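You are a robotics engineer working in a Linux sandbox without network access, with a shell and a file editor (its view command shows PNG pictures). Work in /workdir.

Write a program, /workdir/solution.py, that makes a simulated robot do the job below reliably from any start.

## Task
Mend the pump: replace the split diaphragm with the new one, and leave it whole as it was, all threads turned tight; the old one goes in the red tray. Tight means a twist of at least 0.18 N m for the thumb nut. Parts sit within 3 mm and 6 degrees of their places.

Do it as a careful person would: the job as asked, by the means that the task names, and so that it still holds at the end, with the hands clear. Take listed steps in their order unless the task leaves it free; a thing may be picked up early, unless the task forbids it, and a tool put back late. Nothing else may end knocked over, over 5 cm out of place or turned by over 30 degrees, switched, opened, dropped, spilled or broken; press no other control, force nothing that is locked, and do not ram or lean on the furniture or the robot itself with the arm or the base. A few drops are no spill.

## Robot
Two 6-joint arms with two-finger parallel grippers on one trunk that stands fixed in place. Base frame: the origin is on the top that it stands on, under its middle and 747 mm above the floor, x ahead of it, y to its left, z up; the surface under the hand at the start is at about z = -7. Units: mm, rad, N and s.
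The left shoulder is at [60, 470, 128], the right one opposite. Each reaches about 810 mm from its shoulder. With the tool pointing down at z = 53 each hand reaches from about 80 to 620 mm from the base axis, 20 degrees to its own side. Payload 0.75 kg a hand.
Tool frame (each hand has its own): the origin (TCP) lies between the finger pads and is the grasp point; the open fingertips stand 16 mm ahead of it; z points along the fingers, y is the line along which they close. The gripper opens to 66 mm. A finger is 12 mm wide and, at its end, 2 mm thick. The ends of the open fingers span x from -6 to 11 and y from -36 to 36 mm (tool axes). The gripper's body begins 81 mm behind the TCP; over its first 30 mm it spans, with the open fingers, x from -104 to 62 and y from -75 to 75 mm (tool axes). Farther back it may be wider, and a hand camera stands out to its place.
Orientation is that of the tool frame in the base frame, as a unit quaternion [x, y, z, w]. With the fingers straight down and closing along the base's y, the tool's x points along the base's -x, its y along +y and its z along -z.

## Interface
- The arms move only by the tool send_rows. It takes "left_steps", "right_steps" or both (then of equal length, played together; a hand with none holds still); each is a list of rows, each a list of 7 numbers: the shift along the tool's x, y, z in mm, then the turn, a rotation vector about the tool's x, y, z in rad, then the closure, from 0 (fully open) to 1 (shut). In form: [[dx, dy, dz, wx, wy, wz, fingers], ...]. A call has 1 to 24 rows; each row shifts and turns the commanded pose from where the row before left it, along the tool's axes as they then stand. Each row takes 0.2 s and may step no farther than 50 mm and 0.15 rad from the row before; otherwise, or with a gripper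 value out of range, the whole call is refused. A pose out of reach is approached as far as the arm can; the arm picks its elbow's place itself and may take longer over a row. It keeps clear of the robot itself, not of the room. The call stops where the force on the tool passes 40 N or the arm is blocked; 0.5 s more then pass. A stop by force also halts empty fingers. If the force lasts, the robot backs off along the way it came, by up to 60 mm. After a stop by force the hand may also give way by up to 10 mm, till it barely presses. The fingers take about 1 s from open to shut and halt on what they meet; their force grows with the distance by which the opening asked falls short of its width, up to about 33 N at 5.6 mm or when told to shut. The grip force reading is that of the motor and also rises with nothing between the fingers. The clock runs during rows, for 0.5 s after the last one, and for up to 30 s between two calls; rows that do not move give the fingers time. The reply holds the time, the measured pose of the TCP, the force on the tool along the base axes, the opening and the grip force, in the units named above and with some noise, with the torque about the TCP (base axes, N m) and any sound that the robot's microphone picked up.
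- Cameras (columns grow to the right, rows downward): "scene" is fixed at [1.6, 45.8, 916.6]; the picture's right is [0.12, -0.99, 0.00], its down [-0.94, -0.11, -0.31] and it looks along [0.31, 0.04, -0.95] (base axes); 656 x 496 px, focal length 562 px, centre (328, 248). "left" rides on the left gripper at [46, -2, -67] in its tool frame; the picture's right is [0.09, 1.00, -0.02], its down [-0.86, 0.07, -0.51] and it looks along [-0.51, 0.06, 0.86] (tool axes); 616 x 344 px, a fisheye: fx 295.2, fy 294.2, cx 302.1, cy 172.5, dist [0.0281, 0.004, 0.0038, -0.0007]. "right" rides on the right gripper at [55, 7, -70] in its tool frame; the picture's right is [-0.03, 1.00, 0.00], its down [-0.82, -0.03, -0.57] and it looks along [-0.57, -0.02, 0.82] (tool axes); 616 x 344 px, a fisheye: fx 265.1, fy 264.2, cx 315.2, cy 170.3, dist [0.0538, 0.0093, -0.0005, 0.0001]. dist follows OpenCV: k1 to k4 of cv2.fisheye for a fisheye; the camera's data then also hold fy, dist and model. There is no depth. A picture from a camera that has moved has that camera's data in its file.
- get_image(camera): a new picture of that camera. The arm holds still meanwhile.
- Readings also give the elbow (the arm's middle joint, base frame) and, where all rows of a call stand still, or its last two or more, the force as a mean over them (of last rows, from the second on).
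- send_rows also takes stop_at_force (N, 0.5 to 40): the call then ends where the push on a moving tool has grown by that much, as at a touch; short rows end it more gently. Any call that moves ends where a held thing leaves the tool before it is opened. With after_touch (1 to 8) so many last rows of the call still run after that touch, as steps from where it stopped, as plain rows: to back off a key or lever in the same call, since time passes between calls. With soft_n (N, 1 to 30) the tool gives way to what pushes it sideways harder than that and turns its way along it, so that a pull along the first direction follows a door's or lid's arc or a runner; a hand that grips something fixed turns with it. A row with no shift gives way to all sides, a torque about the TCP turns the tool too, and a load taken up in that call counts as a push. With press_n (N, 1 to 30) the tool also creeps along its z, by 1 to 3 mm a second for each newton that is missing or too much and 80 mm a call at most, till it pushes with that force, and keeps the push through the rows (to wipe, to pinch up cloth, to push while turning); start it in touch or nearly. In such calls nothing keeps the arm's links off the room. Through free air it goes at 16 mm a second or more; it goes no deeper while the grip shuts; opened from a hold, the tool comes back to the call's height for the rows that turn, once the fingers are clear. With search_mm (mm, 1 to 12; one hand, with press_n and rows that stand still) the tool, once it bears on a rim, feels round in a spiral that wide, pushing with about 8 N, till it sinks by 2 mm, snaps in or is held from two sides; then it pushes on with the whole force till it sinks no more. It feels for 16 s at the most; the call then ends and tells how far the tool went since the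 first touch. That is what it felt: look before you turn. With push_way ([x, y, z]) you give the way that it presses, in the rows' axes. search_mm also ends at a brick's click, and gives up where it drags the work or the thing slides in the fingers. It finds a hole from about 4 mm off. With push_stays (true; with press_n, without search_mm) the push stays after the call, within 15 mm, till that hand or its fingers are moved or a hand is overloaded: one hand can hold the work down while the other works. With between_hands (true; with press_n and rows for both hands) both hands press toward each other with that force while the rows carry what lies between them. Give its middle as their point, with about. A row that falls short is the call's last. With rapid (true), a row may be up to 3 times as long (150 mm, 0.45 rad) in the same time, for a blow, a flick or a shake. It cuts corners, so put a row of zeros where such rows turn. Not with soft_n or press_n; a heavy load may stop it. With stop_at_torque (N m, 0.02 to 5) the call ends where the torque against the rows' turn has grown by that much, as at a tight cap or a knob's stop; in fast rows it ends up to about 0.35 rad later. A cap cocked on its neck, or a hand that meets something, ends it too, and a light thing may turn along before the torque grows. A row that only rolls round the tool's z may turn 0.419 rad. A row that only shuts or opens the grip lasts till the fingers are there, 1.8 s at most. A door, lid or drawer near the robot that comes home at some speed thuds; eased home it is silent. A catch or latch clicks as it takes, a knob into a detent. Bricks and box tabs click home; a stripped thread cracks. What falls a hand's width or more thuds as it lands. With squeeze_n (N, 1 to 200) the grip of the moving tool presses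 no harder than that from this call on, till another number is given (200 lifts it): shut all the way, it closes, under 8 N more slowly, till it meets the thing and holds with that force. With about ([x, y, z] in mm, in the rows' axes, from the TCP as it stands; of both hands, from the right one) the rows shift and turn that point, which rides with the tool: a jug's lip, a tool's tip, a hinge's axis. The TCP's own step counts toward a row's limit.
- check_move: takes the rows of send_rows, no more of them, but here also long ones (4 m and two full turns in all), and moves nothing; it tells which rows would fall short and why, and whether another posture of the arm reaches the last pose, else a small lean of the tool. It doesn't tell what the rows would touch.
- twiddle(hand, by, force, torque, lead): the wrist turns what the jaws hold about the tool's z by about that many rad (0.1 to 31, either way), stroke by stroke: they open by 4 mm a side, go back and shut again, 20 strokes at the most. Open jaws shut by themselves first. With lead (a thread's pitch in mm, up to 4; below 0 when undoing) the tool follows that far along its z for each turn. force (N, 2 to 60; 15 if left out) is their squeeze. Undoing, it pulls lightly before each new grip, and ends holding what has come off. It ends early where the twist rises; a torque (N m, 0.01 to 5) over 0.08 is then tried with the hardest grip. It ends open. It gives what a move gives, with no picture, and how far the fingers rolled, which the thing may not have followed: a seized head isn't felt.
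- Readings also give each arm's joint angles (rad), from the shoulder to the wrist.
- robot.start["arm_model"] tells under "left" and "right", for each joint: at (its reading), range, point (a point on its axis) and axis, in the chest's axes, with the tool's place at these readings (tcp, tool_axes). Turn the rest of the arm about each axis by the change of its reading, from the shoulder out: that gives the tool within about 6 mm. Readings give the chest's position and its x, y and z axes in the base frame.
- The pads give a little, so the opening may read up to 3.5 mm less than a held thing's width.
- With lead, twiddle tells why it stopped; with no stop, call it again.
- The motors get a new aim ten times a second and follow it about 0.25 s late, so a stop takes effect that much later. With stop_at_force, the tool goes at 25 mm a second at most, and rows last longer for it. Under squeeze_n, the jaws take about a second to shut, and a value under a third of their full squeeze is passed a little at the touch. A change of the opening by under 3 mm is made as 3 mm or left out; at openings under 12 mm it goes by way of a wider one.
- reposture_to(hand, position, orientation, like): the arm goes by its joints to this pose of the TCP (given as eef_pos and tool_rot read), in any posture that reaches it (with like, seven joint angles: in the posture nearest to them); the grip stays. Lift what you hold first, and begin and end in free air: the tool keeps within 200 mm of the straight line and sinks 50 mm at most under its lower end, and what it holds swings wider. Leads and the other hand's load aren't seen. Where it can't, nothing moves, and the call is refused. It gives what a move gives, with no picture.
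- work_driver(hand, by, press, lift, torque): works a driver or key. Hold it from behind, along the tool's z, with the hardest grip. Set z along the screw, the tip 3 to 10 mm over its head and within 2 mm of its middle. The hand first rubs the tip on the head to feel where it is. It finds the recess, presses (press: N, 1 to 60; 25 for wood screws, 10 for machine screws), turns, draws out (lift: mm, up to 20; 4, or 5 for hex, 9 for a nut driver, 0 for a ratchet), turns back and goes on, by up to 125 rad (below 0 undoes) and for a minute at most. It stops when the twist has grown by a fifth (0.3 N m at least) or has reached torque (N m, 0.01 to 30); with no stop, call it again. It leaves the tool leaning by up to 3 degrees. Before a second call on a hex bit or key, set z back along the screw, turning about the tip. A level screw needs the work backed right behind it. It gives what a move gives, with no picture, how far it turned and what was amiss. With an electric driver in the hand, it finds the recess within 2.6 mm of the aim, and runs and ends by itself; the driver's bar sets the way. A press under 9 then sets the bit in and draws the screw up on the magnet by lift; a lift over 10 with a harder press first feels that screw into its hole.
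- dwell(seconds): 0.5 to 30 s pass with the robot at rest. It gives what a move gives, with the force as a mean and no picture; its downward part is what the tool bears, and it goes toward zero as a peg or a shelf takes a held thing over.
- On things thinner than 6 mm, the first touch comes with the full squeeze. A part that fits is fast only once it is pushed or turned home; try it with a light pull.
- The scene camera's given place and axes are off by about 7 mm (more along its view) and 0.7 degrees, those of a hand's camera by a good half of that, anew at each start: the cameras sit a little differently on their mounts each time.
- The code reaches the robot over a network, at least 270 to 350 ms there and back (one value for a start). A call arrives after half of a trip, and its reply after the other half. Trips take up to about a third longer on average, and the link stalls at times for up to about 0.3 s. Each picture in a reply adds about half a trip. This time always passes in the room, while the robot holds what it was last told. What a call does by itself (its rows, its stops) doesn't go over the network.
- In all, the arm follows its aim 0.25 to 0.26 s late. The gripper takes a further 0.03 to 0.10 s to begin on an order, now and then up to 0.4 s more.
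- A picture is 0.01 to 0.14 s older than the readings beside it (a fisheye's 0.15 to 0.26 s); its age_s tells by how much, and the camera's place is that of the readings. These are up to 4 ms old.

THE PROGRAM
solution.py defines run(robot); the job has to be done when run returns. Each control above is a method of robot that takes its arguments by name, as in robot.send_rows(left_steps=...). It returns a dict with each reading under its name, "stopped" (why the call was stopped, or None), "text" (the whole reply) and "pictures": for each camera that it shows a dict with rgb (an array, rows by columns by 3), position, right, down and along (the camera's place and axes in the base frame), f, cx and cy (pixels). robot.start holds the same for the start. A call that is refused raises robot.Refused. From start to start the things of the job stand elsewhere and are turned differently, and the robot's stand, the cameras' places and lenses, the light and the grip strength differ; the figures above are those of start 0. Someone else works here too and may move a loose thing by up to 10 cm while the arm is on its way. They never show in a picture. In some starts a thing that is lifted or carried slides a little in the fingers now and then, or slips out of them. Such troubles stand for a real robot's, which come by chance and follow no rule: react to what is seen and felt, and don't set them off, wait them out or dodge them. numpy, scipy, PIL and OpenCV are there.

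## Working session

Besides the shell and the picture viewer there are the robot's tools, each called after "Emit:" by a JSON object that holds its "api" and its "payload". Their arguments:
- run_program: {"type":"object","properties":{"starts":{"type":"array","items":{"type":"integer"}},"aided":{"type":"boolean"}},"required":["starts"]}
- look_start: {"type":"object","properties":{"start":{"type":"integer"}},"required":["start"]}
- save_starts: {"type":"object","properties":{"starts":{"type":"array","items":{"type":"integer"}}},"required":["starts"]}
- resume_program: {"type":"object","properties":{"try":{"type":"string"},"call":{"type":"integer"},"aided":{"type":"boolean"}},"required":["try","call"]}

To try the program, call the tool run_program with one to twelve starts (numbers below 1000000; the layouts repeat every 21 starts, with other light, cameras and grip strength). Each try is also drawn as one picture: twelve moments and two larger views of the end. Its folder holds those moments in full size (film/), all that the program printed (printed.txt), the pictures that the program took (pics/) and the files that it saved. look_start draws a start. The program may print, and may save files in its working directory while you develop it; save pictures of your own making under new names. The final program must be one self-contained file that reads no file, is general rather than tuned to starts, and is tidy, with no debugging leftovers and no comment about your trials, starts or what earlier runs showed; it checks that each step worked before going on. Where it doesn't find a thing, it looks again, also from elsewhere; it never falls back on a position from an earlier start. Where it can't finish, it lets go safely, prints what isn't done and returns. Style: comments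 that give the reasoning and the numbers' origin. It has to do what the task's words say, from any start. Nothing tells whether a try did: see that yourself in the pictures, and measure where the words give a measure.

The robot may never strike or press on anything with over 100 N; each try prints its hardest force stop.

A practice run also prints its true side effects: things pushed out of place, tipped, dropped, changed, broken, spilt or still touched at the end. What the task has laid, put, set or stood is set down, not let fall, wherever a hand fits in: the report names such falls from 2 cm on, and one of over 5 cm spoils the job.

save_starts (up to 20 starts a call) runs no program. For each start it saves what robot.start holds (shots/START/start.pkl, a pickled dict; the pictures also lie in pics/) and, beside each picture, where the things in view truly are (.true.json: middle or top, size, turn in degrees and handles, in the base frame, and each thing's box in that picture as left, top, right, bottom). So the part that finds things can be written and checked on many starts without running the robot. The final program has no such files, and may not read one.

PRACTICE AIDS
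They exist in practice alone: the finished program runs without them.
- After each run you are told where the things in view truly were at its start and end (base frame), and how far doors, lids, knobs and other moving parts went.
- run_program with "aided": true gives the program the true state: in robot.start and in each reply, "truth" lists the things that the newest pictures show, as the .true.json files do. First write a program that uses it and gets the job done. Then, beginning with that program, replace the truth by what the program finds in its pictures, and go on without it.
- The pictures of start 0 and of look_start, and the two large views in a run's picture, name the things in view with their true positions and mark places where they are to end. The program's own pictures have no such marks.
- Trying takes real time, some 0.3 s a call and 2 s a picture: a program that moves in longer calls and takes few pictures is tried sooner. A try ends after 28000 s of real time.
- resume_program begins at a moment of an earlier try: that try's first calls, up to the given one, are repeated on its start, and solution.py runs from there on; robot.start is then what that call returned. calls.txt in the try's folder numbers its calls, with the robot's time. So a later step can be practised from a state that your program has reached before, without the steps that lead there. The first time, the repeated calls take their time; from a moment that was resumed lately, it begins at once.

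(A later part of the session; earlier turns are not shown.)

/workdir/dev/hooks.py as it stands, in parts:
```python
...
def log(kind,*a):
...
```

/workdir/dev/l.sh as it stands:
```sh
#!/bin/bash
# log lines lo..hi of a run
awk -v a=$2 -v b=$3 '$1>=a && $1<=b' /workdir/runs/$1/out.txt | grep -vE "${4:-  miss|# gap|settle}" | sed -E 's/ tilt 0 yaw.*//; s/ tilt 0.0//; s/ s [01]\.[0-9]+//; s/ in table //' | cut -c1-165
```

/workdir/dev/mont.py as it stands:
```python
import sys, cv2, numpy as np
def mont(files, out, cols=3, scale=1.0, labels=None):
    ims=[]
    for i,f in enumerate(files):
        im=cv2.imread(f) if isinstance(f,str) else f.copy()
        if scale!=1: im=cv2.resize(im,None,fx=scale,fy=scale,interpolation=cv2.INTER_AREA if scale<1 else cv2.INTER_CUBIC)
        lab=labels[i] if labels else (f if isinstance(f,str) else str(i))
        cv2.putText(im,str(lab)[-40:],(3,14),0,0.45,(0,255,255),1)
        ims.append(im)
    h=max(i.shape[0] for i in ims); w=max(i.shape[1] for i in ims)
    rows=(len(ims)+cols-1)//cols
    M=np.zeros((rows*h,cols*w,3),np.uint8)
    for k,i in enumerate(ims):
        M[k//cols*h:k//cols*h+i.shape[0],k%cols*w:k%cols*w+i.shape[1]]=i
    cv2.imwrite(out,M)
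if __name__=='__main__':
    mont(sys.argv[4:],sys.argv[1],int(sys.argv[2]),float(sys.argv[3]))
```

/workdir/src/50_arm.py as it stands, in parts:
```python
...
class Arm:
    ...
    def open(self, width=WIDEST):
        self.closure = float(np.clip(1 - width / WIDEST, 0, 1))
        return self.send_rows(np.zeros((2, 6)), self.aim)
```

```bash
cd /workdir && python3 dev/mont.py view/a.jpg 2 0.62 runs/042_start3/ov/{0275,0283,0292,0306,0312,0324,0347,0376}.jpg; dev/l.sh 042_start3 348 357 XXX | cut -c1-200;  dev/l.sh 042_start3 377 380 XXX | cut -c1-200
```

```text
348 748.7s l move<reach_for 6 [359.  166.9  43.5] F [-3.2  3.7  0.7] Mz 0.03 w 21.7  
348       miss [1.8 1.4 1.6] dq [-2.6 -4.4  0.5 -8.3 -2.   5.4] bias [ -4.1  11.4  -2.8  36.3   0.8 -19.6] q [0.71, 0.24, 1.93, 0.27, 0.74, 2.37]
348 # gap [-2.  -1.4 -1.6]
349 750.1s l settle<reach_for 3 [359.2 166.6  43.6] F [-1.2  2.8  3.2] Mz 0.02 w 21.7  
349       miss [2.  0.9 1.8] dq [-5.4 -3.  -1.7  1.8  0.9 -5. ] bias [ -0.9  13.3  -1.8  35.2   0.3 -16.6] q [0.7, 0.25, 1.93, 0.29, 0.75, 2.36]
349 # gap [-2.  -0.9 -1.8]
350 751.6s l settle<reach_for 3 [359.  166.9  43.4] F [-1.8  4.1  6.2] Mz 0.07 w 21.7  
350       miss [1.7 1.4 1.4] dq [-5.4 -3.4  0.1  0.8  0.1  4. ] bias [  2.3  16.3  -1.8  34.7   0.2 -19. ] q [0.7, 0.25, 1.93, 0.28, 0.75, 2.37]
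350 # gap [-1.9 -1.3 -1.5]
351 753.0s l settle<reach_for 3 [358.9 166.7  43.3] F [-4.5  7.2  3.9] Mz 0.13 w 21.7  
351       miss [1.7 1.2 1.4] dq [ -1.   -2.6  -2.6 -13.    2.4   8. ] bias [  2.9  18.8  -0.2  42.5  -1.2 -23.8] q [0.71, 0.25, 1.92, 0.27, 0.75, 2.37]
351 # gap [-1.8 -1.3 -1.4]
352 754.5s l settle<reach_for 3 [359.  166.6  43.3] F [-1.6  4.5  8.3] Mz 0.04 w 21.7  
352       miss [1.8 1.  1.4] dq [-2.5 -3.4 -0.1 -5.7 -2.1  4.4] bias [  4.4  21.8  -0.2  45.9   1.1 -26.5] q [0.71, 0.25, 1.92, 0.28, 0.75, 2.37]
352 # gap [-1.9 -1.  -1.4]
353 755.9s l settle<reach_for 3 [358.8 166.5  43.4] F [ 1.9  6.6 11.2] Mz 0.02 w 22.0  
353       miss [1.6 0.9 1.6] dq [-4.6 -3.  -0.9  1.8  1.  -4. ] bias [  7.2  24.7   0.4  44.8   0.5 -24.1] q [0.7, 0.25, 1.92, 0.29, 0.75, 2.36]
353 # gap [-1.6 -0.9 -1.6]
354 757.3s l settle<reach_for 3 [358.7 166.4  43.3] F [ 1.   5.2 11.4] Mz 0.0 w 22.0  
354       miss [1.7 0.8 1.4] dq [-5.1 -2.9  0.2  4.4 -1.8 -7. ] bias [ 10.2  27.4   0.3  42.2   1.6 -19.9] q [0.7, 0.25, 1.92, 0.28, 0.75, 2.36]
354 # gap [-1.5 -0.8 -1.4]
355 758.7s l settle<reach_for 3 [358.6 166.4  43.2] F [ 0.9  6.4 11.8] Mz -0.05 w 22.0  
355       miss [1.3 0.9 1.2] dq [-2.9 -2.5 -0.9 -2.5  0.6  2. ] bias [ 12.   29.9   0.8  43.7   1.2 -21.1] q [0.71, 0.25, 1.92, 0.28, 0.75, 2.36]
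355 # gap [-1.5 -0.8 -1.3]
356 760.2s l settle<reach_for 3 [359.4 165.4  43.1] F [ 3.6  5.3 15.6] Mz -0.04 w 22.0  
356       miss [ 2.2 -0.3  0.9] dq [-0.2  0.8 -4.8 -8.  -1.8  2. ] bias [ 12.1  29.4   4.7  48.5   2.3 -22.3] q [0.71, 0.25, 1.92, 0.28, 0.75, 2.36]
357 761.8s l open<pinch 2 [352.7 161.7  36.5] F [ 0.9 -1.2  2.7] Mz -0.02 w 0.0  
357 # FAILED the fingers have missed the old diaphragm
377 804.6s l move<reach_for 6 [358.4 168.2  43.4] F [-1.2  2.6  3.7] Mz 0.03 w 21.0  
377       miss [1.2 2.7 1.7] dq [-4.6 -5.5  0.4 -8.5  5.7  2.9] bias [ -1.7  11.4  -2.5  31.6  -3.5 -18.5] q [0.71, 0.24, 1.93, 0.27, 0.75, 2.36]
377 # gap [-1.3 -2.8 -1.7]
378 806.0s l settle<reach_for 3 [358.9 167.7  43.1] F [-4.7  5.6  2.5] Mz 0.0 w 21.3  
378       miss [1.8 2.2 1.4] dq [-4.6 -4.3  0.4 -7.1  1.5  2. ] bias [  2.   15.   -2.8  36.8  -4.4 -19.7] q [0.71, 0.24, 1.93, 0.27, 0.75, 2.37]
378 # gap [-1.8 -2.2 -1.4]
379 807.4s l settle<reach_for 3 [358.7 167.2  43. ] F [-1.6  6.4  8. ] Mz -0.02 w 21.3  
379       miss [1.5 1.7 1.3] dq [-4.9 -3.4 -0.1 -2.2  2.  -0. ] bias [  6.   18.   -2.7  38.1  -6.7 -19.7] q [0.7, 0.25, 1.93, 0.28, 0.75, 2.37]
379 # gap [-1.6 -1.7 -1.3]
380 809.2s l settle<reach_for 3 [359.4 166.2  44.3] F [-1.9  1.6  0.2] Mz 0.02 w 21.0 stopped in row 3 (left hand): the force on the tool passed its limit at 40 N (t
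380 # FAILED the left arm was stopped: stopped in row 3 (left hand): the force on the tool passed its limit at 40 N (the readings are from after the stop); the comma
380 ## END t 809.2 cpu 63
```

View /workdir/view/a.jpg

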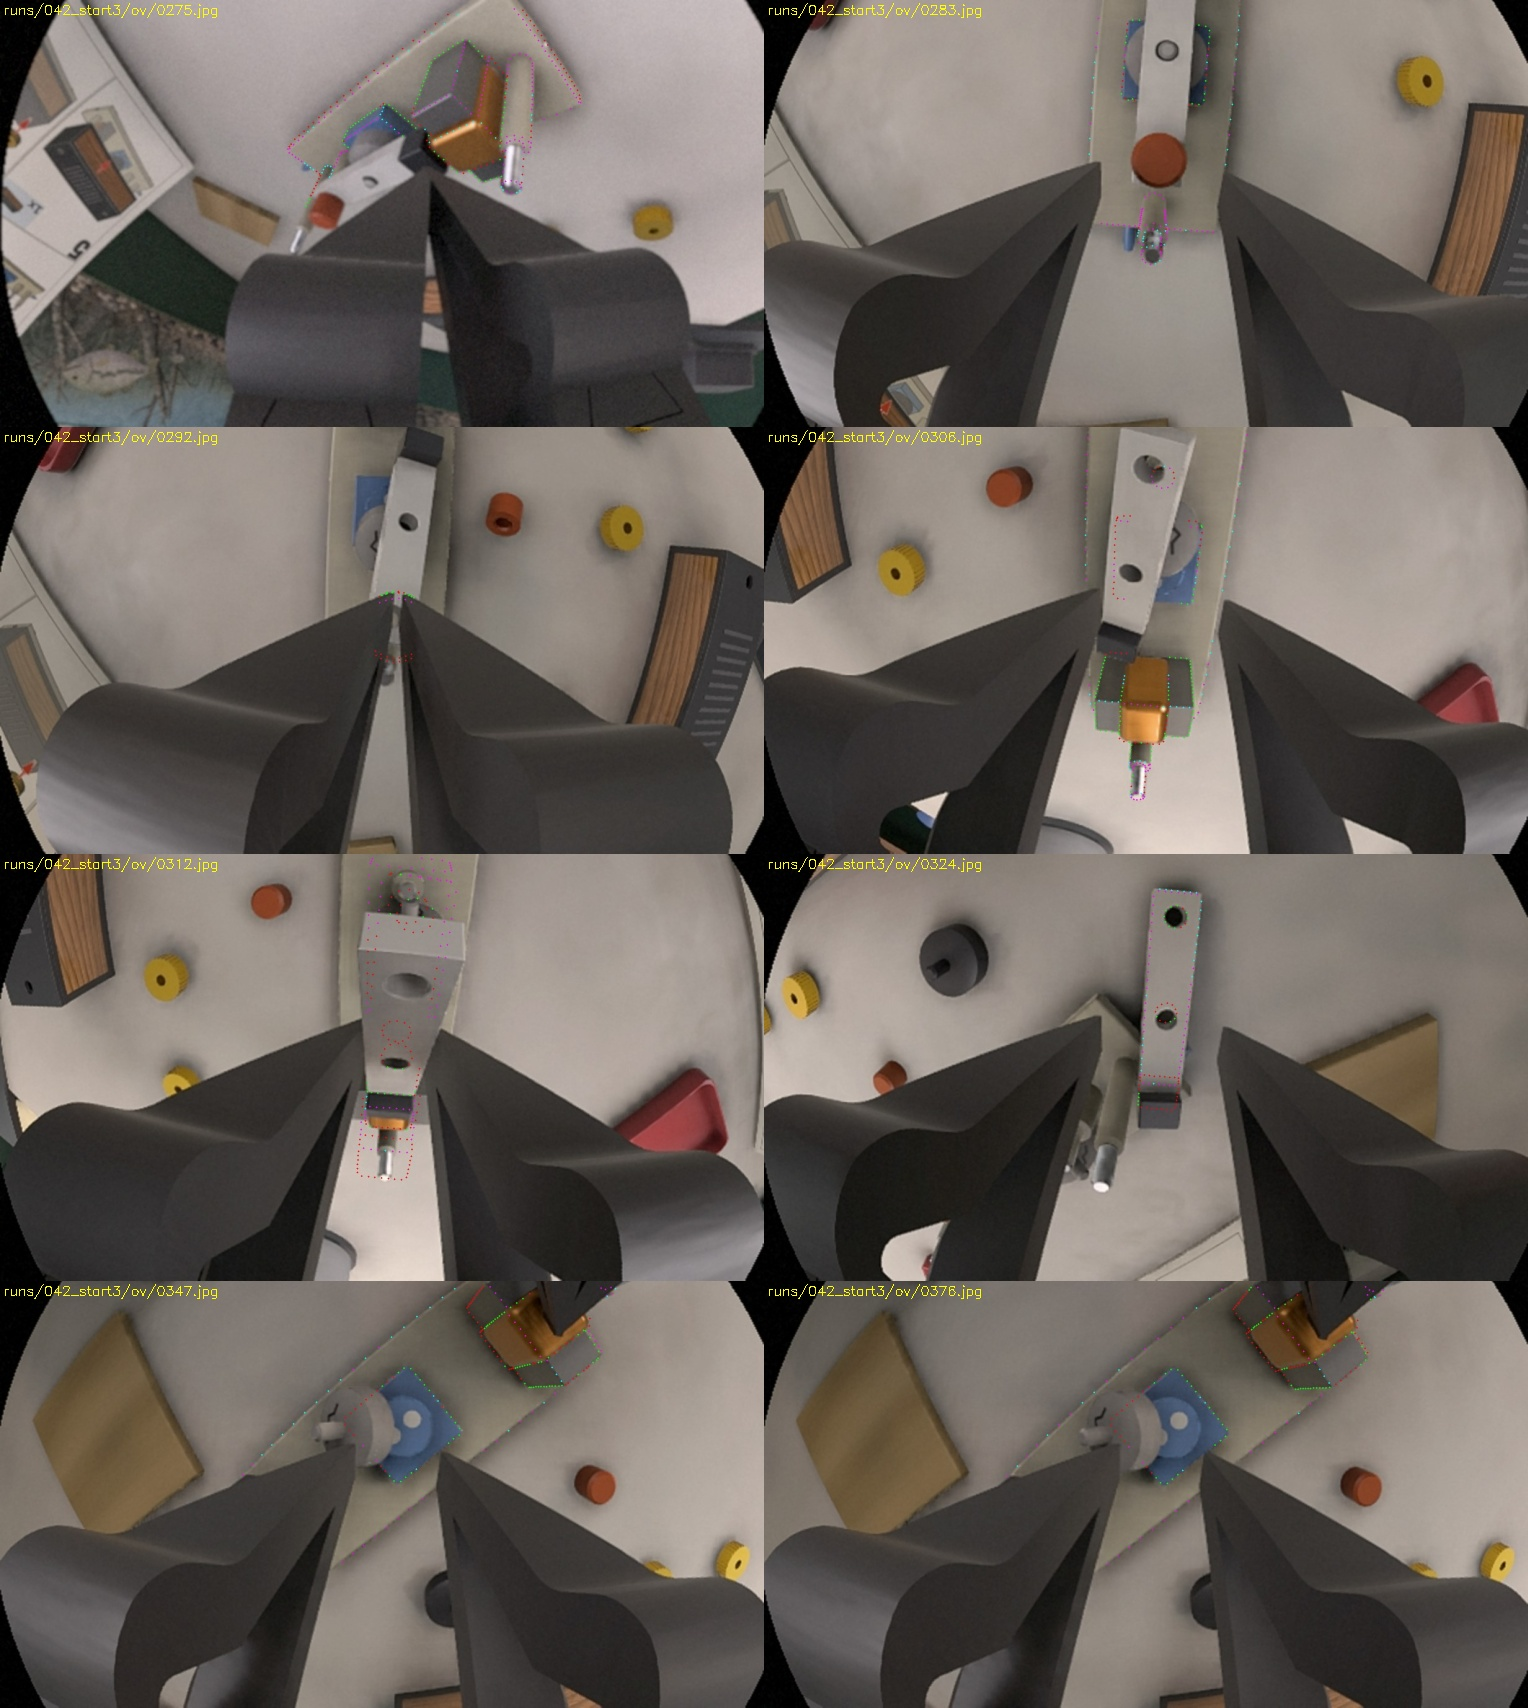

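```bash
cd /workdir && cat > dev/ev.py <<'E'
"truth jumps in a run"
import sys,pickle,glob,numpy as np
def load(f):
    out=[]; f=open(f,'rb')
    while True:
        try: out.append(pickle.load(f))
        except Exception: return out
for d in sorted(glob.glob(f'/workdir/runs/{sys.argv[1]}*')):
    print('==',d[14:]); last={}
    for n,kw,r in load(d+'/log.pkl'):
        if n not in('get_image','start'): continue
        for t in r.get('truth') or []:
            if 'centre' not in t or t['name'] in('thumb nut','pump cover'): continue
            k=t['name']; c=np.array(t['centre']); y=t.get('yaw',0)
            if k in last and k not in('split diaphragm','magnet arm','arm keeper') or k in last and c[2]<15 and last[k][0][2]<15:
                c0,y0,n0=last[k]; dy=(y-y0+180)%360-180
                if (np.linalg.norm(c-c0)>15 or abs(dy)>8) and abs(c[2]-c0[2])<8 and c[2]<40 or 'leaflet' in k and np.linalg.norm(c-c0)>3: print(' ',n0,r['n'],k,c0,c-c0,dy)
            last[k]=c,y,r['n']
E
python3 dev/ev.py 042; dev/l.sh 042_start22 645 668 | cut -c1-130 | grep -vE "see (near|far)|search"; dev/l.sh 042_start8 600 668 | cut -c1-130 | grep -E "roll<spin 2|FAIL|STEP|cover 0.[6-9]"
```

```text
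== 042_start22
  618 623 air pump [188.  91.  32.] [ 6. 11.  0.] -10.0
  652 657 air pump [195. 103.  32.] [10. 12.  0.] -15.0
== 042_start3
  292 304 arm keeper [266. 152.   2.] [ 4. -1. -1.] 13.0
  313 315 air pump [278.  86.  28.] [82. 69.  0.] 24.0
== 042_start4
== 042_start5
  422 424 new diaphragm [243. 258.  18.] [-17.  24.   0.] 4.0
  613 620 air pump [330. 119.  32.] [-33.   5.   0.] -34.0
  613 620 new diaphragm [330. 121.  30.] [-32.   6.   0.] -34.0
  674 680 air pump [290. 128.  32.] [ 11. -11.   0.] -15.0
  674 680 new diaphragm [292. 131.  30.] [ 11. -13.   0.] -14.0
== 042_start7
== 042_start8
  607 613 air pump [181. 146.  25.] [-1.  8.  0.] -9.0
  607 613 new diaphragm [184. 146.  23.] [-2.  8.  0.] -9.0
  623 630 air pump [180. 154.  25.] [40. 55.  0.] -73.0
  623 630 new diaphragm [182. 154.  23.] [38. 52.  0.] -73.0
  659 665 air pump [219. 209.  25.] [-42.  -1.   0.] -35.0
  659 665 new diaphragm [220. 206.  23.] [-44.   0.   0.] -35.0
  711 716 air pump [165. 215.  25.] [-16.  12.   0.] -16.0
645 1356.8s l roll<spin 14 [254.7  54.6  80. ] F [ 0.6 -3.1  2.1] Mz -0.01 w 40.9  
646    see cover 0.88 |u| 1.0 at [200.7  95.3   9.7] yaw -35.9 in pump [-0.2 -0.4 12. ] | err [ 1.7 -1.7  1. ]
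648 1360.7s l open<pinch 2 [255.4  56.   80. ] F [ 0.3 -0.5 -0.1] Mz -0.01 w 23.2  
649 1366.2s l roll<spin 23 [256.5  57.9  79.8] F [-1.5  3.  -0.3] Mz -0.03 w 22.8  
649 # spin 27.44 None
650 1367.8s l open<spin 2 [256.1  57.5  79.7] F [ 2.4 -5.1  2.4] Mz 0.02 w 40.9  
651 1371.5s l roll<spin 14 [256.   58.5  79.1] F [-0.2 -0.3  1.1] Mz -0.02 w 40.9  
652    see cover 0.87 |u| 1.7 at [201.2  96.5   9.7] yaw -35.3 in pump [-0.2 -0.4 12. ] | err [ 2.2 -2.5  1. ]
653 1373.6s l open<pinch 2 [255.6  58.3  79.1] F [ 1.2 -0.8  3.1] Mz -0.07 w 23.4  
654 1382.0s l roll<spin 23 [254.7  58.3  79.2] F [-5.2  6.4  0. ] Mz 0.18 w 23.4  
654 # spin 32.92 None
655 1383.5s l open<spin 2 [254.8  57.8  79.2] F [-0.3 -1.   0.8] Mz 0.02 w 40.3  
656 1387.2s l roll<spin 14 [255.1  58.3  79.3] F [-1.8  4.5 -1.4] Mz -0.07 w 40.3  
657    see cover 0.29 |u| 1.9 at [199.3  95.9   9.7] yaw -35.9 in pump [-0.2 -0.4 12. ] | err [ -8.7 -14.1   1. ]
657    see cover 1.00 |u| 6.4 at [209.7 107.9   9.8] yaw -49.8 in pump [-0.1 -0.4 12. ] | err [ 1.7 -2.1  1. ]
657 # FAILED the pump has moved
658 1390.5s l move<back_off 8 [254.8  57.7 139.7] F [-1.6  2.7 -4.3] Mz 0.01 w 40.3  
659 1391.8s l open<reach_for 2 [255.4  57.7 140.6] F [-0.4  1.3 -3.3] Mz 0.0 w 40.3  
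660 1397.6s l go<reach_for 24 [254.1  59.1 148.7] F [ 0.8 -0.8 -2.4] Mz -0.02 w 40.3  
661    see cover 0.95 |u| 1.7 at [210.  107.8   9.8] yaw -49.6 in pump [-0.1 -0.4 12. ] | err [ 2.  -2.2  1.1]
662 1400.5s l move<reach_for 7 [252.1  57.3  99.4] F [-2.1  5.9 -0.8] Mz 0.02 w 40.3  
663    see cover 0.95 |u| 0.9 at [210.2 107.7   9.8] yaw -49.5 in pump [-0.1 -0.4 12. ] | err [ 2.2 -2.3  1.1]
664 1403.2s l move<reach_for 6 [254.1  57.9  77.4] F [ 0.3 -2.   2.3] Mz 0.03 w 40.3  
665 1404.5s l open<spin 2 [254.2  57.8  77.4] F [ 0.9 -3.7  2.8] Mz 0.02 w 40.3  
666 1407.0s l roll<spin 8 [254.6  58.5  75.7] F [ 0.   1.4 -0.5] Mz -0.02 w 40.3  
667    see cover 1.00 |u| 1.5 at [210.1 107.8   9.8] yaw -49.6 in pump [-0.1 -0.4 12. ] | err [ 2.1 -2.2  1.1]
604 1303.7s l roll<spin 23 [244.8 151.   68.5] F [ 0.1 -1.8  1. ] Mz 0.02 w 22.0  
610 1319.1s l roll<spin 23 [244.2 149.6  68.1] F [-2.5  1.4  0.5] Mz 0.07 w 21.7  
613    see cover 0.86 |u| 5.1 at [180.5 149.9   3.5] yaw -179.9 in pump [-0.2 -0.3 12. ] | err [ 6.5 -4.1  0.5]
613 # FAILED the pump has moved
617    see cover 0.96 |u| 3.6 at [180.6 149.9   3.5] yaw -179.6 in pump [-0.2 -0.3 12. ] | err [ 6.6 -4.1  0.5]
619    see cover 0.86 |u| 2.9 at [180.8 150.    3.5] yaw -179.5 in pump [-0.1 -0.4 12. ] | err [ 6.8 -4.   0.5]
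623    see cover 0.85 |u| 1.1 at [180.8 149.9   3.5] yaw -179.5 in pump [-0.1 -0.4 12. ] | err [ 6.8 -4.1  0.5]
625 1350.0s l roll<spin 23 [243.3 149.   68.3] F [ 3.5 -3.8  1.9] Mz -0.17 w 22.3 stopped in row 7 (left hand): the torque grew by
627 ## STEP 17 run the far nut down t 1353.8 cpu 61
630    see cover 0.99 |u| 1.9 at [224.3 210.2   3.5] yaw 107.8 in pump [-0.1 -0.4 12. ] | err [ 6.3 -3.8  0.5]
632    see cover 0.85 |u| 0.9 at [224.4 210.    3.5] yaw 107.7 in pump [-0.1 -0.3 12. ] | err [ 6.4 -4.   0.5]
646    see cover 0.99 |u| 1.0 at [224.4 210.1   3.5] yaw 107.8 in pump [-0.1 -0.3 12. ] | err [ 6.4 -3.9  0.6]
650    see cover 0.98 |u| 1.1 at [224.3 210.1   3.5] yaw 107.8 in pump [-0.1 -0.3 12. ] | err [ 6.3 -3.9  0.6]
654    see cover 0.95 |u| 1.6 at [224.2 210.9   3.5] yaw 108.2 in pump [-0.1 -0.3 12. ] | err [ 6.2 -4.1  0.6]
656 1411.3s l roll<spin 23 [204.3 270.5  73.5] F [-0.8  0.1 -0.3] Mz -0.04 w 21.7  
659    see cover 0.95 |u| 1.6 at [223.6 210.7   3.5] yaw 108.6 in pump [-0.  -0.3 12. ] | err [ 6.6 -4.3  0.6]
662 1429.6s l roll<spin 23 [202.3 270.4  72.8] F [ 2.  -3.3 -0.4] Mz 0.03 w 22.3  
665 # FAILED the pump is not where it was
```

```bash
cd /workdir && dev/l.sh 042_start8 560 790 | grep -E "roll<(spin 2|tight)|FAIL|STEP|sunk|probe|see (near|far) nut 0.[6-9]|pinch" | awk '!(/see near/ && $1>627) && !(/see far/ && $1<627)' | sed -E 's/\|u\|.*yaw/yaw/; s/\| err.*//' | cut -c1-125
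```

```text
563    see near nut 0.95 yaw 88.3 tilt 0.6 in left [-0.2  0.1 18.2] 
563 # probe (0, 0) [-67.8   0.4  75.4]
564 # sunk [-67.8  -0.2  -3.8]
567    see near nut 0.93 yaw -151.6 in pump [-68.  -0.  68.] 
568 1196.1s l open<pinch 2 [247.6 150.6  74.2] F [-1.   1.   1.8] Mz -0.04 w 22.0  
569 1204.0s l roll<spin 23 [248.  151.5  73.7] F [-0.5 -0.6 -0.2] Mz 0.0 w 22.0  
572    see near nut 0.91 yaw -151.5 in pump [-68.   -0.   67.4] 
573 1211.6s l open<pinch 2 [247.9 151.4  73.7] F [ 1.4 -1.5  2.9] Mz 0.0 w 21.7  
574 1217.9s l roll<spin 23 [248.  152.   73.2] F [-2.8  3.4  0.5] Mz 0.03 w 21.7  
577    see near nut 0.91 yaw -151.9 in pump [-68.    0.   66.6] 
578 1225.8s l open<pinch 2 [247.7 151.4  72.8] F [-1.2  1.4  1.8] Mz 0.03 w 22.0  
579 1233.7s l roll<spin 23 [247.5 151.5  72.5] F [ 2.4 -2.5  0.3] Mz 0.06 w 22.0  
582    see near nut 0.93 yaw -152.6 in pump [-68.    0.   65.8] 
584 1242.8s l open<pinch 2 [247.2 151.3  71.1] F [ 1.3 -1.5  0. ] Mz 0.0 w 21.7  
585 1251.2s l roll<spin 23 [247.5 151.9  70.5] F [ 1.5 -1.5  0.7] Mz 0.01 w 21.7  
588    see near nut 0.89 yaw -153.1 in pump [-68.   -0.   64.8] 
589 1258.8s l open<pinch 2 [247.1 152.2  70.7] F [ 1.6 -2.9 -0.3] Mz 0.0 w 22.0  
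590 1267.1s l roll<spin 23 [246.8 152.2  70.2] F [ 0.  -0.9 -0.7] Mz 0.05 w 22.0  
593    see near nut 0.89 yaw -153.5 in pump [-68.    0.   64.5] 
595 1276.2s l open<pinch 2 [247.2 151.4  70. ] F [ 3.3 -5.6  0.2] Mz -0.01 w 21.7  
596 1284.0s l roll<spin 23 [246.3 151.7  70.1] F [ 0.6 -3.   0.8] Mz 0.0 w 21.7  
599    see near nut 0.93 yaw -156.9 in pump [-68.   -0.   63.2] 
599    see near nut 0.93 yaw -156.9 in pump [-68.   -0.   63.2] 
603 1296.2s l open<pinch 2 [245.5 151.7  68.9] F [0.9 1.3 1. ] Mz -0.02 w 22.3  
604 1303.7s l roll<spin 23 [244.8 151.   68.5] F [ 0.1 -1.8  1. ] Mz 0.02 w 22.0  
607    see near nut 0.96 yaw -164.3 in pump [-68.    0.   62.4] 
609 1313.2s l open<pinch 2 [244.6 150.3  68.2] F [-1.9  3.9 -0.3] Mz 0.03 w 21.7  
610 1319.1s l roll<spin 23 [244.2 149.6  68.1] F [-2.5  1.4  0.5] Mz 0.07 w 21.7  
613    see near nut 0.92 yaw -168.8 in pump [-68.   0.  62.] 
613    see near nut 0.92 yaw -168.8 in pump [-68.   0.  62.] 
613 # FAILED the pump has moved
617    see near nut 0.78 yaw 179.7 in pump [-67.3   0.1  61.9] 
619    see near nut 0.89 yaw -179.9 in pump [-67.6  -0.1  61.7] 
623    see near nut 0.93 yaw -179.8 in pump [-68.2   0.2  61.6] 
624 1346.9s l open<pinch 2 [244.7 149.6  68.3] F [ 2.  -2.3  4.4] Mz 0.01 w 22.3  
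625 1350.0s l roll<spin 23 [243.3 149.   68.3] F [ 3.5 -3.8  1.9] Mz -0.17 w 22.3 stopped in row 7 (left hand): the torque gr
627 ## STEP 17 run the far nut down t 1353.8 cpu 61
635    see far nut 0.77 yaw -74.3 
637    see far nut 0.92 yaw -74.3 
640 1375.6s l open<pinch 2 [105.8 225.9  10.4] F [-0.5  3.8  1.2] Mz -0.07 w 22.3  
650    see far nut 0.98 yaw 92.5 tilt 0.4 in left [ 0.   0.  18.5] 
650 # probe (0, 0) [67.1  0.4 73.7]
651 # sunk [68.3  0.6 -4.4]
654    see far nut 0.92 yaw 107.6 in pump [68.   0.  67.8] 
655 1405.7s l open<pinch 2 [204.3 270.6  73.8] F [ 0.2  1.1 -0.8] Mz 0.06 w 21.7  
656 1411.3s l roll<spin 23 [204.3 270.5  73.5] F [-0.8  0.1 -0.3] Mz -0.04 w 21.7  
659    see far nut 0.78 yaw 108.2 in pump [68.  0. 67.] 
661 1420.5s l open<pinch 2 [203.1 271.   72.8] F [ 1.7 -2.5  0.6] Mz 0.0 w 22.3  
662 1429.6s l roll<spin 23 [202.3 270.4  72.8] F [ 2.  -3.3 -0.4] Mz 0.03 w 22.3  
665    see far nut 0.83 yaw 108.3 in pump [68.  -0.  66.4] 
665    see far nut 0.81 yaw 108.3 in pump [68.  -0.  66.5] 
665 # FAILED the pump is not where it was
669    see far nut 0.96 yaw 108.3 in pump [68.   0.  65.5] 
669    see far nut 0.94 yaw 108.4 in pump [68.   0.  65.9] 
669    see far nut 0.95 yaw 73.2 in pump [68.   0.  65.5] 
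672    see far nut 0.81 yaw 73.1 in pump [67.9  0.1 65.6] 
674    see far nut 0.88 yaw 73.1 in pump [67.8  0.  65.9] 
678    see far nut 0.86 yaw 73.1 in pump [67.9  0.2 66.1] 
679 1463.4s l open<pinch 2 [204.4 269.4  72.5] F [ 0.1 -0.2  0.3] Mz -0.07 w 21.7  
680 1472.3s l roll<spin 23 [203.9 269.1  71.8] F [ 0.4 -0.4  0.7] Mz 0.01 w 21.7  
683    see far nut 0.85 yaw 73.1 in pump [68.   0.  65.3] 
684 1479.9s l open<pinch 2 [203.7 268.9  71.9] F [-1.2 -0.8  0.1] Mz -0.09 w 21.7  
685 1489.1s l roll<spin 23 [204.  269.6  71.7] F [ 0.9  2.3 -0.8] Mz 0.1 w 21.7  
688    see far nut 0.92 yaw 73.0 in pump [68.  -0.  64.8] 
691 1499.8s l open<pinch 2 [204.  270.6  71. ] F [ 2.2 -2.   0.2] Mz 0.07 w 22.0  
692 1505.2s l roll<spin 23 [203.9 271.1  70.8] F [ 1.5 -1.9  0.2] Mz 0.0 w 22.0  
695    see far nut 0.87 yaw 71.6 in pump [68.  -0.  63.7] 
696 1512.9s l open<pinch 2 [203.9 271.7  70.6] F [ 2.6 -5.3 -0.2] Mz -0.02 w 21.7  
697 1521.3s l roll<spin 23 [203.6 271.5  70.6] F [ 4.  -2.8 -0.7] Mz 0.05 w 21.7  
700    see far nut 0.92 yaw 71.4 in pump [68.   0.  62.8] 
702 1530.5s l open<pinch 2 [203.6 271.8  69.3] F [ 3.2 -3.5  0.2] Mz -0.05 w 22.3  
703 1539.6s l roll<spin 23 [203.9 272.1  68.9] F [ 5.7 -4.1 -1. ] Mz 0.08 w 22.3  
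706    see far nut 0.88 yaw 71.2 in pump [68.  -0.  62.2] 
706    see far nut 0.88 yaw 71.0 in pump [68.  -0.  62.2] 
707 1547.9s l open<pinch 2 [203.9 271.9  69.2] F [ 2.5 -3.5  0.3] Mz -0.07 w 22.0  
708 1556.8s l roll<spin 24 [203.  272.3  69. ] F [ 1.9 -2.5 -0.5] Mz 0.08 w 22.0  
711    see far nut 0.95 yaw 64.3 in pump [68.  0. 61.] 
712 1564.6s l open<pinch 2 [203.4 271.6  68.9] F [ 2.2 -4.  -0.3] Mz -0.07 w 21.7  
713 1566.4s l roll<spin 23 [203.  271.3  68.9] F [ 2.3 -0.1 -0.2] Mz 0.01 w 21.7 stopped in row 5 (left hand): the torque gre
715 ## STEP 18 tighten the near nut t 1570.3 cpu 67
720    see far nut 0.92 yaw 63.4 in pump [68.   0.  60.7] 
720    see far nut 0.89 yaw 85.0 in pump [68.   0.  60.6] 
720 # FAILED the pump is not where it was
738 1614.9s l open<pinch 2 [157.6 225.1  43.6] F [-2.6  3.5  0.1] Mz -0.03 w 53.3  
757    see far nut 0.68 yaw -160.1 in pump [67.9  0.1 62.1] 
776 1690.6s l open<pinch 2 [253.6 141.6  68. ] F [-0.4  1.8  0.9] Mz -0.01 w 21.7  
777 1692.0s l roll<tighten 3 [253.2 141.4  68. ] F [-0.8 -1.1  0.7] Mz 0.22 w 21.7  
778 1693.6s l roll<tighten 3 [253.  141.2  67.8] F [-3.5  4.5  2.1] Mz 0.27 w 21.7  
779 1695.1s l roll<tighten 3 [253.  141.2  67.8] F [-1.3  2.1  1.9] Mz 0.28 w 21.7  
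780 1696.6s l roll<tighten 3 [253.  141.2  67.8] F [-1.9  1.   0.4] Mz 0.35 w 21.7  
784 ## STEP 19 tighten the far nut t 1704.8 cpu 77
```

```bash
cd /workdir && dev/l.sh 042_start4 305 320 | cut -c1-150 | grep -vE "open<reach"; echo; dev/l.sh 042_start4 392 430 | cut -c1-150 | grep -vE "open<reach"; echo;  dev/l.sh 042_start7 272 347 | cut -c1-150 | grep -vE "open<reach"
```

```text
308 635.0s l open<pinch 2 [327.8 116.2  59.2] F [-3.8  1.6  1.4] Mz 0.55 w 19.4  
309 637.2s l move<lift 7 [327.8 115.8  61.8] F [  1.6  -5.9 -19.2] Mz 0.78 w 18.0  ['heard: pop']
310 639.8s l move<lift 9 [327.2 115.5  65.2] F [  1.8  -8.9 -25.3] Mz 0.78 w 17.7  
311 642.8s l move<lift 11 [328.5 114.9  88.8] F [ 4.3 -4.5 -0.9] Mz 0.02 w 15.6  
312 644.5s l move<draw_clear 4 [329.3 114.8 103.5] F [-1.7  1.4 -5. ] Mz 0.09 w 15.6  
313    see keeper 1.00 |u| 1.6 at [327.  109.4  85.3] yaw 69.6 tilt 0.5 in left [ 0.3  0.1 18.8] | err [-1.  -1.7  0.4] tilt 1 yaw -85.0
314 646.8s r press<back_off 5 [301.2  56.   24.7] F [2.1 3.4 2.3] Mz 0.0 w 0.0  
315 649.2s r move<back_off 8 [287.6  27.2  77. ] F [ 0.1  1.7 -2.7] Mz -0.02 w 0.0  
317 654.9s l go<set_down 24 [244.2 120.8  97.4] F [ 3.1 -1.6 -0.6] Mz 0.37 w 15.6 stopped in row 20 (left hand): the arm was blocked (hand on the othe
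317 # FAILED the left arm was stopped: stopped in row 20 (left hand): the arm was blocked (hand on the other arm); the commanded pose is now the measu
318 656.5s r open<free_hands 2 [244.   41.1  72.7] F [-2.6  1.9  0.1] Mz -0.01 w 16.0  ['stops so far: 1']
319 659.0s r move<back_off 8 [239.   11.3 130.9] F [2.4 8.3 1.3] Mz 0.01 w 16.0  ['stops so far: 1']

392 802.4s l sink<touch_down 5 [375.9 -90.2  29.6] F [-3.4  5.5  0.8] Mz -0.01 w 5.1  ['stops so far: 1']
393 804.2s l sink<touch_down 5 [378.6 -91.5  33.1] F [-5.7  9.6  1.2] Mz -0.04 w 5.1  ['stops so far: 1']
394 806.1s l press<set_down 5 [379.3 -94.4  45.9] F [-1.5  3.2  1.8] Mz -0.03 w 5.1  ['stops so far: 1']
395 807.5s l open<set_down 2 [379.7 -95.1  47.6] F [-2.   1.7  2. ] Mz 0.03 w 22.1  ['stops so far: 1']
396 809.8s l move<back_off 7 [379.1 -82.   97.3] F [-2.6  5.1 -4.1] Mz 0.01 w 22.1  ['stops so far: 1']
397    see old diaphragm 1.00 |u| 3.2 at [ 382.1 -105.1   -2.6] yaw 87.3 | err [-5.9 -2.1 -2. ]
397 ## STEP 12 fit the new diaphragm t 809.8 cpu 53
398 # FAILED the left hand finds no clear way
399 814.8s l move<back_off 8 [378.1 -61.  154.1] F [ 6.6 -9.3  1.3] Mz -0.08 w 22.1  ['stops so far: 1']
400 # FAILED the left hand finds no clear way
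401 819.3s l move<back_off 8 [375.5 -40.9 208.4] F [  7.6 -11.7   4.4] Mz 0.03 w 22.1  ['stops so far: 1']
403 826.4s l go<reach_for 24 [282.8  39.5 199.5] F [  6.2 -12.7   3.6] Mz 0.06 w 22.1  ['stops so far: 1']
404 832.0s l go<reach_for 24 [ 99.7 111.9 148.7] F [ -0.2 -10.4   1.2] Mz 0.1 w 22.1  ['stops so far: 1']
405 837.2s l go<reach_for 22 [-62.3  97.2  85.6] F [ 2.8  5.7 -0.2] Mz -0.04 w 22.1  ['stops so far: 1']
406    see new diaphragm 0.02 |u| 0.0 at [-40.   86.    0.1] yaw -90.0 
406    see new diaphragm 0.02 |u| 0.0 at [-40.   86.    0.1] yaw -90.0 
406 # search 0.2 [-16.  64.] -90.0
406    see new diaphragm 0.08 |u| 0.2 at [-16.   64.    0.1] yaw -90.0 
406 # FAILED the new diaphragm is not where it was
407 840.6s l move<back_off 8 [-82.5 102.7 136.5] F [-0.4 -2.1 -2.1] Mz -0.01 w 22.1  ['stops so far: 1']
408 842.4s l open<find 2 [-82.2 102.5 136.7] F [-1.  -1.5 -3.6] Mz -0.07 w 65.6  ['stops so far: 1']
409 846.4s l go<views 15 [ -9.5 120.5 158.4] F [ 0.6 -1.1  2.1] Mz 0.02 w 65.6  ['stops so far: 1']
410    see new diaphragm 0.25 |u| 4.3 at [-40.   86.    0.1] yaw -90.0 
410    see new diaphragm 0.11 |u| 0.2 at [-40.   86.    0.1] yaw -90.0 
410 # search 0.24 [ 6. 70.] -90.0
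410    see new diaphragm 0.13 |u| 0.7 at [ 6.  70.   0.1] yaw -90.0 
411 850.1s l go<views 11 [ 28.4  86.8 204.7] F [-1.4  3.5 -1.6] Mz 0.0 w 65.6  ['stops so far: 1']
412    see new diaphragm 0.03 |u| 0.3 at [-40.   86.    0.1] yaw -90.0 
412    see new diaphragm 0.03 |u| 0.4 at [-40.   86.    0.1] yaw -90.0 
412 # search 0.27 [ 8. 62.] -90.0
412    see new diaphragm 0.46 |u| 3.6 at [ 8.  62.   0.1] yaw -90.0 
413 856.4s l go<rest 24 [332.8 386.8 221.4] F [ 7.1 -2.6  2.5] Mz -0.01 w 65.6  ['stops so far: 1']
414 860.5s l go<rest 16 [260.8 580.5 223.3] F [5.6 3.3 1.9] Mz -0.04 w 65.6  ['stops so far: 1']
415 # search 0.68 [352. 318.] -90.0
415 # search 0.67 [-40.  86.] -90.0
415 # search 0.44 [ -40. -116.] -90.0
416 862.4s l open<find 2 [260.8 580.5 223.3] F [5.9 3.  1.6] Mz -0.04 w 65.6  ['stops so far: 1']
417 865.3s l go<views 10 [351.1 335.8 167.9] F [-5.5  3.5 -1.2] Mz -0.01 w 65.6  ['stops so far: 1']
418    see new diaphragm nan |u| 0.0 at [-40.   86.    0.1] yaw -90.0 | err [-406.  -235.    -2.3] tilt 36 yaw 157.0
418    see new diaphragm nan |u| 0.0 at [-40.   86.    0.1] yaw -90.0 | err [-406.  -235.    -2.3] tilt 36 yaw 157.0
418 # search 0.77 [368. 320.] -90.0
418    see new diaphragm 0.71 |u| 0.8 at [365.6 319.4   2.5] yaw -90.0 | err [-0.4 -1.6  0.1] tilt 36 yaw 157.0
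420 871.9s l go<reach_for 16 [363.6 313.7 104.9] F [ 0.  -1.3  1.4] Mz 0.0 w 22.4  ['stops so far: 1']
421    see new diaphragm 0.73 |u| 1.1 at [365.7 319.1   3.4] yaw -90.0 | err [-0.3 -1.9  1. ] tilt 36 yaw 157.0
422 874.6s l move<reach_for 7 [364.3 315.1  56.5] F [-0.1 -0.3  1.1] Mz -0.01 w 22.4  ['stops so far: 1']
423    see new diaphragm 0.70 |u| 3.0 at [366.1 318.7   3.1] yaw -90.0 | err [ 0.1 -2.3  0.7] tilt 36 yaw 157.0
424 877.2s l move<reach_for 6 [365.5 315.7  33.9] F [ 0.4 -0.3  3. ] Mz 0.04 w 22.4  ['stops so far: 1']
427 881.6s l open<pinch 2 [364.3 316.7  33.8] F [1.7 0.2 1.1] Mz 0.02 w 0.0  ['stops so far: 1']
427 # FAILED the fingers have missed the new diaphragm
427 ## END t 881.6 cpu 57

273 580.5s l go<set_down 14 [100.8 107.9  75.5] F [ 0.4  5.1 -0.9] Mz 0.0 w 53.9  
274    see cover 1.00 |u| 0.7 at [ 99.3 111.   28.3] yaw -59.9 tilt 0.5 in left [ 3.7  0.  47.2] | err [ 2.3 -0.2  0.7]
275 583.3s l move<set_down 7 [100.2 105.6  41.1] F [ 0.  -5.   1.6] Mz -0.01 w 53.9  
276 585.2s l sink<touch_down 5 [100.2 105.2  40.4] F [-1.3  4.1  4.7] Mz 0.01 w 53.9  
277 587.0s l press<set_down 5 [100.5 105.2  40.5] F [ 0.5 -4.9  0.3] Mz 0.02 w 53.9  
278 588.5s l open<set_down 2 [100.4 105.2  40.5] F [-0.3 -4.2 -0.7] Mz -0.05 w 66.0  
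279 590.7s l move<back_off 7 [ 99.4 106.5  84.1] F [-0.9  3.4 -4.8] Mz 0.0 w 66.0  
280    see cover 0.99 |u| 0.8 at [ 99.  107.9  -6.9] yaw -60.0 | err [ 2.  -0.1  0.5]
280 ## STEP 7 look into the pump t 590.7 cpu 33
281 592.6s l open<look_inside 2 [ 99.3 106.5  84.1] F [-0.1  3.  -4.8] Mz -0.03 w 66.0  
282 594.9s l go<views 7 [244.6  76.1 146.9] F [-4.2  7.9 -3.5] Mz 0.01 w 66.0  
283    see pump 0.26 |u| 0.7 at [264.6  60.5  -6.7] yaw 77.3 | err [ -0.6 -11.1  -0.1]
283    see keeper 0.48 |u| 1.0 at [255.3  18.9  33.1] yaw 77.3 in pump [-45.   0.  42.] | err [-17.7 -83.1  -0.6]
283    see lever 0.31 |u| 1.6 at [262.8  52.2  25.5] yaw 77.3 in pump [-9.  0. 34.] | err [ -2.5 -19.   -0. ]
283    see pump 0.76 |u| 0.6 at [264.8  60.7  -6.7] yaw -102.8 | err [ 2.1  0.3 -0.1]
283    see keeper 0.92 |u| 1.2 at [274.2 102.1  33.1] yaw -102.7 in pump [-45.   0.  42.] | err [ 1.2  0.1 -0.6]
283    see lever 0.92 |u| 0.4 at [266.6  68.8  25.5] yaw -102.7 in pump [-9.  0. 34.] | err [ 1.9 -0.  -0. ]
283 ## STEP 8 take the keeper out t 594.9 cpu 33
283 # team keeper left 20.1 26.98 0.3 0.55 [24.6 -0.  45.2]
283 # team keeper left 20.1 26.98 0.3 0.55 [24.6 -0.  45.2]
284 609.0s l go<rest 19 [263.7 573.  238.8] F [5.1 2.4 4.1] Mz 0.05 w 66.0  
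286 616.7s r go<reach_for 24 [292.8 -58.1 123.3] F [-3.9 -9.5 -0.8] Mz -0.1 w 0.0  
287 618.6s r go<reach_for 5 [229.8   0.9 108.9] F [-1.7 -8.  -1.4] Mz 0.04 w 0.0  
288    see pump 0.80 |u| 1.0 at [265.   59.6  -6.9] yaw -103.0 | err [ 2.3 -0.9 -0.3]
289 621.3s r move<reach_for 6 [245.4  21.4  72. ] F [-1.9 -6.1 -0.2] Mz -0.04 w 0.0  
290    see pump 0.82 |u| 1.6 at [265.2  59.8  -7.2] yaw -103.1 | err [ 2.5 -0.7 -0.5]
291 623.9s r move<reach_for 6 [255.   31.5  55.6] F [-3.2 -9.1 -0.2] Mz 0.0 w 0.0  
300 637.3s r move<hold_for 5 [253.4  34.1  54.3] F [-0.8 -0.6  3.7] Mz -0.03 w 0.0  
301 639.4s r press<hold_for 5 [254.5  32.1  53.4] F [ 0.2 -1.9 -1.1] Mz 0.12 w 0.0 stopped in row 5 (right hand): the force on the tool passed its lim
301 # FAILED the right arm was stopped: stopped in row 5 (right hand): the force on the tool passed its limit at 40 N (the readings are from after the
302 641.0s r open<free_hands 2 [258.7  33.   55.9] F [6.  4.4 4.4] Mz 0.05 w 15.2  ['stops so far: 1, the hardest at 40 N']
303 643.5s r move<back_off 8 [235.5  10.4 108.9] F [3.9 9.7 0.2] Mz -0.11 w 16.1  ['stops so far: 1, the hardest at 40 N']
303 # team keeper left 20.09 26.91 0.3 0.55 [24.6  0.  45.2]
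303 # team keeper left 20.09 26.91 0.3 0.55 [24.6  0.  45.2]
305 655.3s r go<reach_for 3 [227.    6.3 118.1] F [ 1.8  8.5 -1.1] Mz -0.01 w 0.0  ['stops so far: 1, the hardest at 40 N']
306    see pump 0.85 |u| 3.4 at [264.8  59.6  -7.4] yaw -103.0 | err [ 2.   0.1 -0.8]
307 658.0s r move<reach_for 7 [241.8  25.2  73.7] F [-2.9 -8.6 -0.9] Mz 0.02 w 0.0  ['stops so far: 1, the hardest at 40 N']
308    see pump 0.80 |u| 3.5 at [264.7  59.3  -7.3] yaw -103.0 | err [ 2.  -0.1 -0.7]
309 660.7s r move<reach_for 6 [251.6  32.8  55.1] F [ 0.  -2.1  0.6] Mz -0.04 w 0.0  ['stops so far: 1, the hardest at 40 N']
311 664.1s r move<hold_for 5 [252.5  31.1  51.8] F [1.1 5.9 3.9] Mz -0.04 w 0.0  ['stops so far: 1, the hardest at 40 N']
312 665.9s r press<hold_for 5 [252.5  30.1  51.3] F [ 6.6 19.7 16.8] Mz 0.2 w 0.0  ['stops so far: 1, the hardest at 40 N']
314 671.9s l go<reach_for 17 [286.5 130.  112.9] F [-6.   6.8 -2.3] Mz -0.04 w 31.0  ['stops so far: 1, the hardest at 40 N']
315    see pump 0.95 |u| 1.0 at [263.4  58.8  -7.4] yaw -103.3 | err [ 1.7  1.3 -0.7]
316 674.5s l move<reach_for 6 [280.4 111.9  67.9] F [-0.1  0.6  1.7] Mz 0.03 w 31.0  ['stops so far: 1, the hardest at 40 N']
317    see pump 0.79 |u| 1.3 at [263.2  58.5  -7.4] yaw -103.4 | err [ 1.6  1.  -0.8]
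318 677.0s l move<reach_for 6 [277.5 106.3  47.3] F [ 3.4 -4.1  2. ] Mz -0.07 w 31.0  ['stops so far: 1, the hardest at 40 N']
320 679.9s l open<pinch 2 [277.  106.7  48.7] F [ 4.9 -4.6 -0.6] Mz 0.17 w 15.8  ['stops so far: 1, the hardest at 40 N']
321 682.1s l move<lift 7 [275.4 105.9  58.1] F [  0.9  -5.1 -10.4] Mz 0.37 w 14.6  ['heard: pop', 'stops so far: 1, the hardest at 40 N']
322 684.1s l move<draw_clear 6 [272.5 107.5  88.7] F [ 1.4  0.5 -3.5] Mz -0.01 w 14.3  ['stops so far: 1, the hardest at 40 N']
323    see keeper 0.50 |u| 1.8 at [268.3  99.4  71.3] yaw 63.2 tilt 1.0 in left [ 3.5 -0.  19. ] | err [ 1.4  0.4 -4.3] tilt 8 yaw -106.0
323    see keeper 1.00 |u| 1.5 at [268.7 100.1  73.6] yaw 63.0 tilt 8.8 in left [ 3.4  0.1 16.7] | err [ 1.3  0.2 -2.1] tilt 8 yaw -106.0
324 686.7s r press<back_off 5 [250.6  27.8  51.3] F [ 1.4  1.9 -2.3] Mz 0.1 w 0.0  ['stops so far: 1, the hardest at 40 N']
325 689.1s r move<back_off 8 [228.5   4.8 102.4] F [1.3 9.7 0.5] Mz -0.07 w 0.0  ['stops so far: 1, the hardest at 40 N']
327 695.6s l go<set_down 24 [159.  198.4  53.5] F [ 1.8 -1.4  2.8] Mz 0.04 w 14.3  ['stops so far: 1, the hardest at 40 N']
328 697.7s l go<set_down 6 [143.2 217.   47. ] F [ 1.5 -4.3  1.6] Mz -0.03 w 14.3  ['stops so far: 1, the hardest at 40 N']
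329    see keeper 1.00 |u| 0.4 at [138.3 225.5  33.2] yaw -60.2 tilt 1.4 in left [ 3.5  0.1 16.5] | err [ 1.2  0.6 -1.5]
330 700.5s l move<set_down 7 [141.3 217.3  14.1] F [-1.2  3.6 11.8] Mz -0.02 w 14.3  ['stops so far: 1, the hardest at 40 N']
331 702.4s l sink<touch_down 5 [141.3 217.3  13.8] F [-0.2  3.7 16.9] Mz -0.02 w 14.3  ['stops so far: 1, the hardest at 40 N']
332 704.2s l press<set_down 5 [141.4 217.3  13.9] F [ 1.7 -3.   9.1] Mz -0.07 w 14.3  ['stops so far: 1, the hardest at 40 N']
333 705.7s l open<set_down 2 [141.6 216.2  13.4] F [ 0.5 -1.5  1.4] Mz 0.01 w 31.3  ['stops so far: 1, the hardest at 40 N']
334 708.0s l move<back_off 7 [150.9 201.2  50.7] F [-1.3  1.1 -4.4] Mz 0.03 w 31.3  ['stops so far: 1, the hardest at 40 N']
335    see keeper 0.65 |u| 3.0 at [133.6 224.   -7.2] yaw -60.3 | err [ 2.6  1.  -7.8]
335 ## STEP 9 take the lever out t 708.0 cpu 52
336 714.2s r go<rest 24 [ 315.4 -540.1  205.7] F [ 7.3 -2.6  2.9] Mz 0.03 w 0.0  ['stops so far: 1, the hardest at 40 N']
337 715.9s r go<rest 4 [ 257.4 -579.4  222.7] F [-0.5  0.6 -3.6] Mz -0.01 w 0.0  ['stops so far: 1, the hardest at 40 N']
339 719.9s l go<reach_for 9 [265.9  64.5 122.4] F [-4.5  9.8 -3.8] Mz 0.0 w 31.3  ['stops so far: 1, the hardest at 40 N']
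340    see pump 0.80 |u| 1.3 at [263.1  56.1  -7.4] yaw -102.9 | err [ 2.3  0.6 -0.7]
341 722.7s l move<reach_for 7 [264.6  60.7  67. ] F [-2.6  5.9  0. ] Mz 0.02 w 31.3  ['stops so far: 1, the hardest at 40 N']
342    see pump 0.83 |u| 0.7 at [263.   56.   -7.3] yaw -102.9 | err [ 2.3  0.6 -0.7]
343 725.5s l move<reach_for 7 [264.2  63.4  42.8] F [-1.7  3.6  1.2] Mz -0.03 w 31.3  ['stops so far: 1, the hardest at 40 N']
346 730.2s l open<pinch 2 [264.5  61.5  42.9] F [ 0.4  1.  -0.1] Mz 0.04 w 4.0  ['stops so far: 1, the hardest at 40 N']
346 # FAILED the fingers have missed the lever
347 731.7s l open<free_hands 2 [264.5  61.5  42.9] F [-0.8  1.3  0.5] Mz -0.01 w 20.5  ['stops so far: 1, the hardest at 40 N']
```

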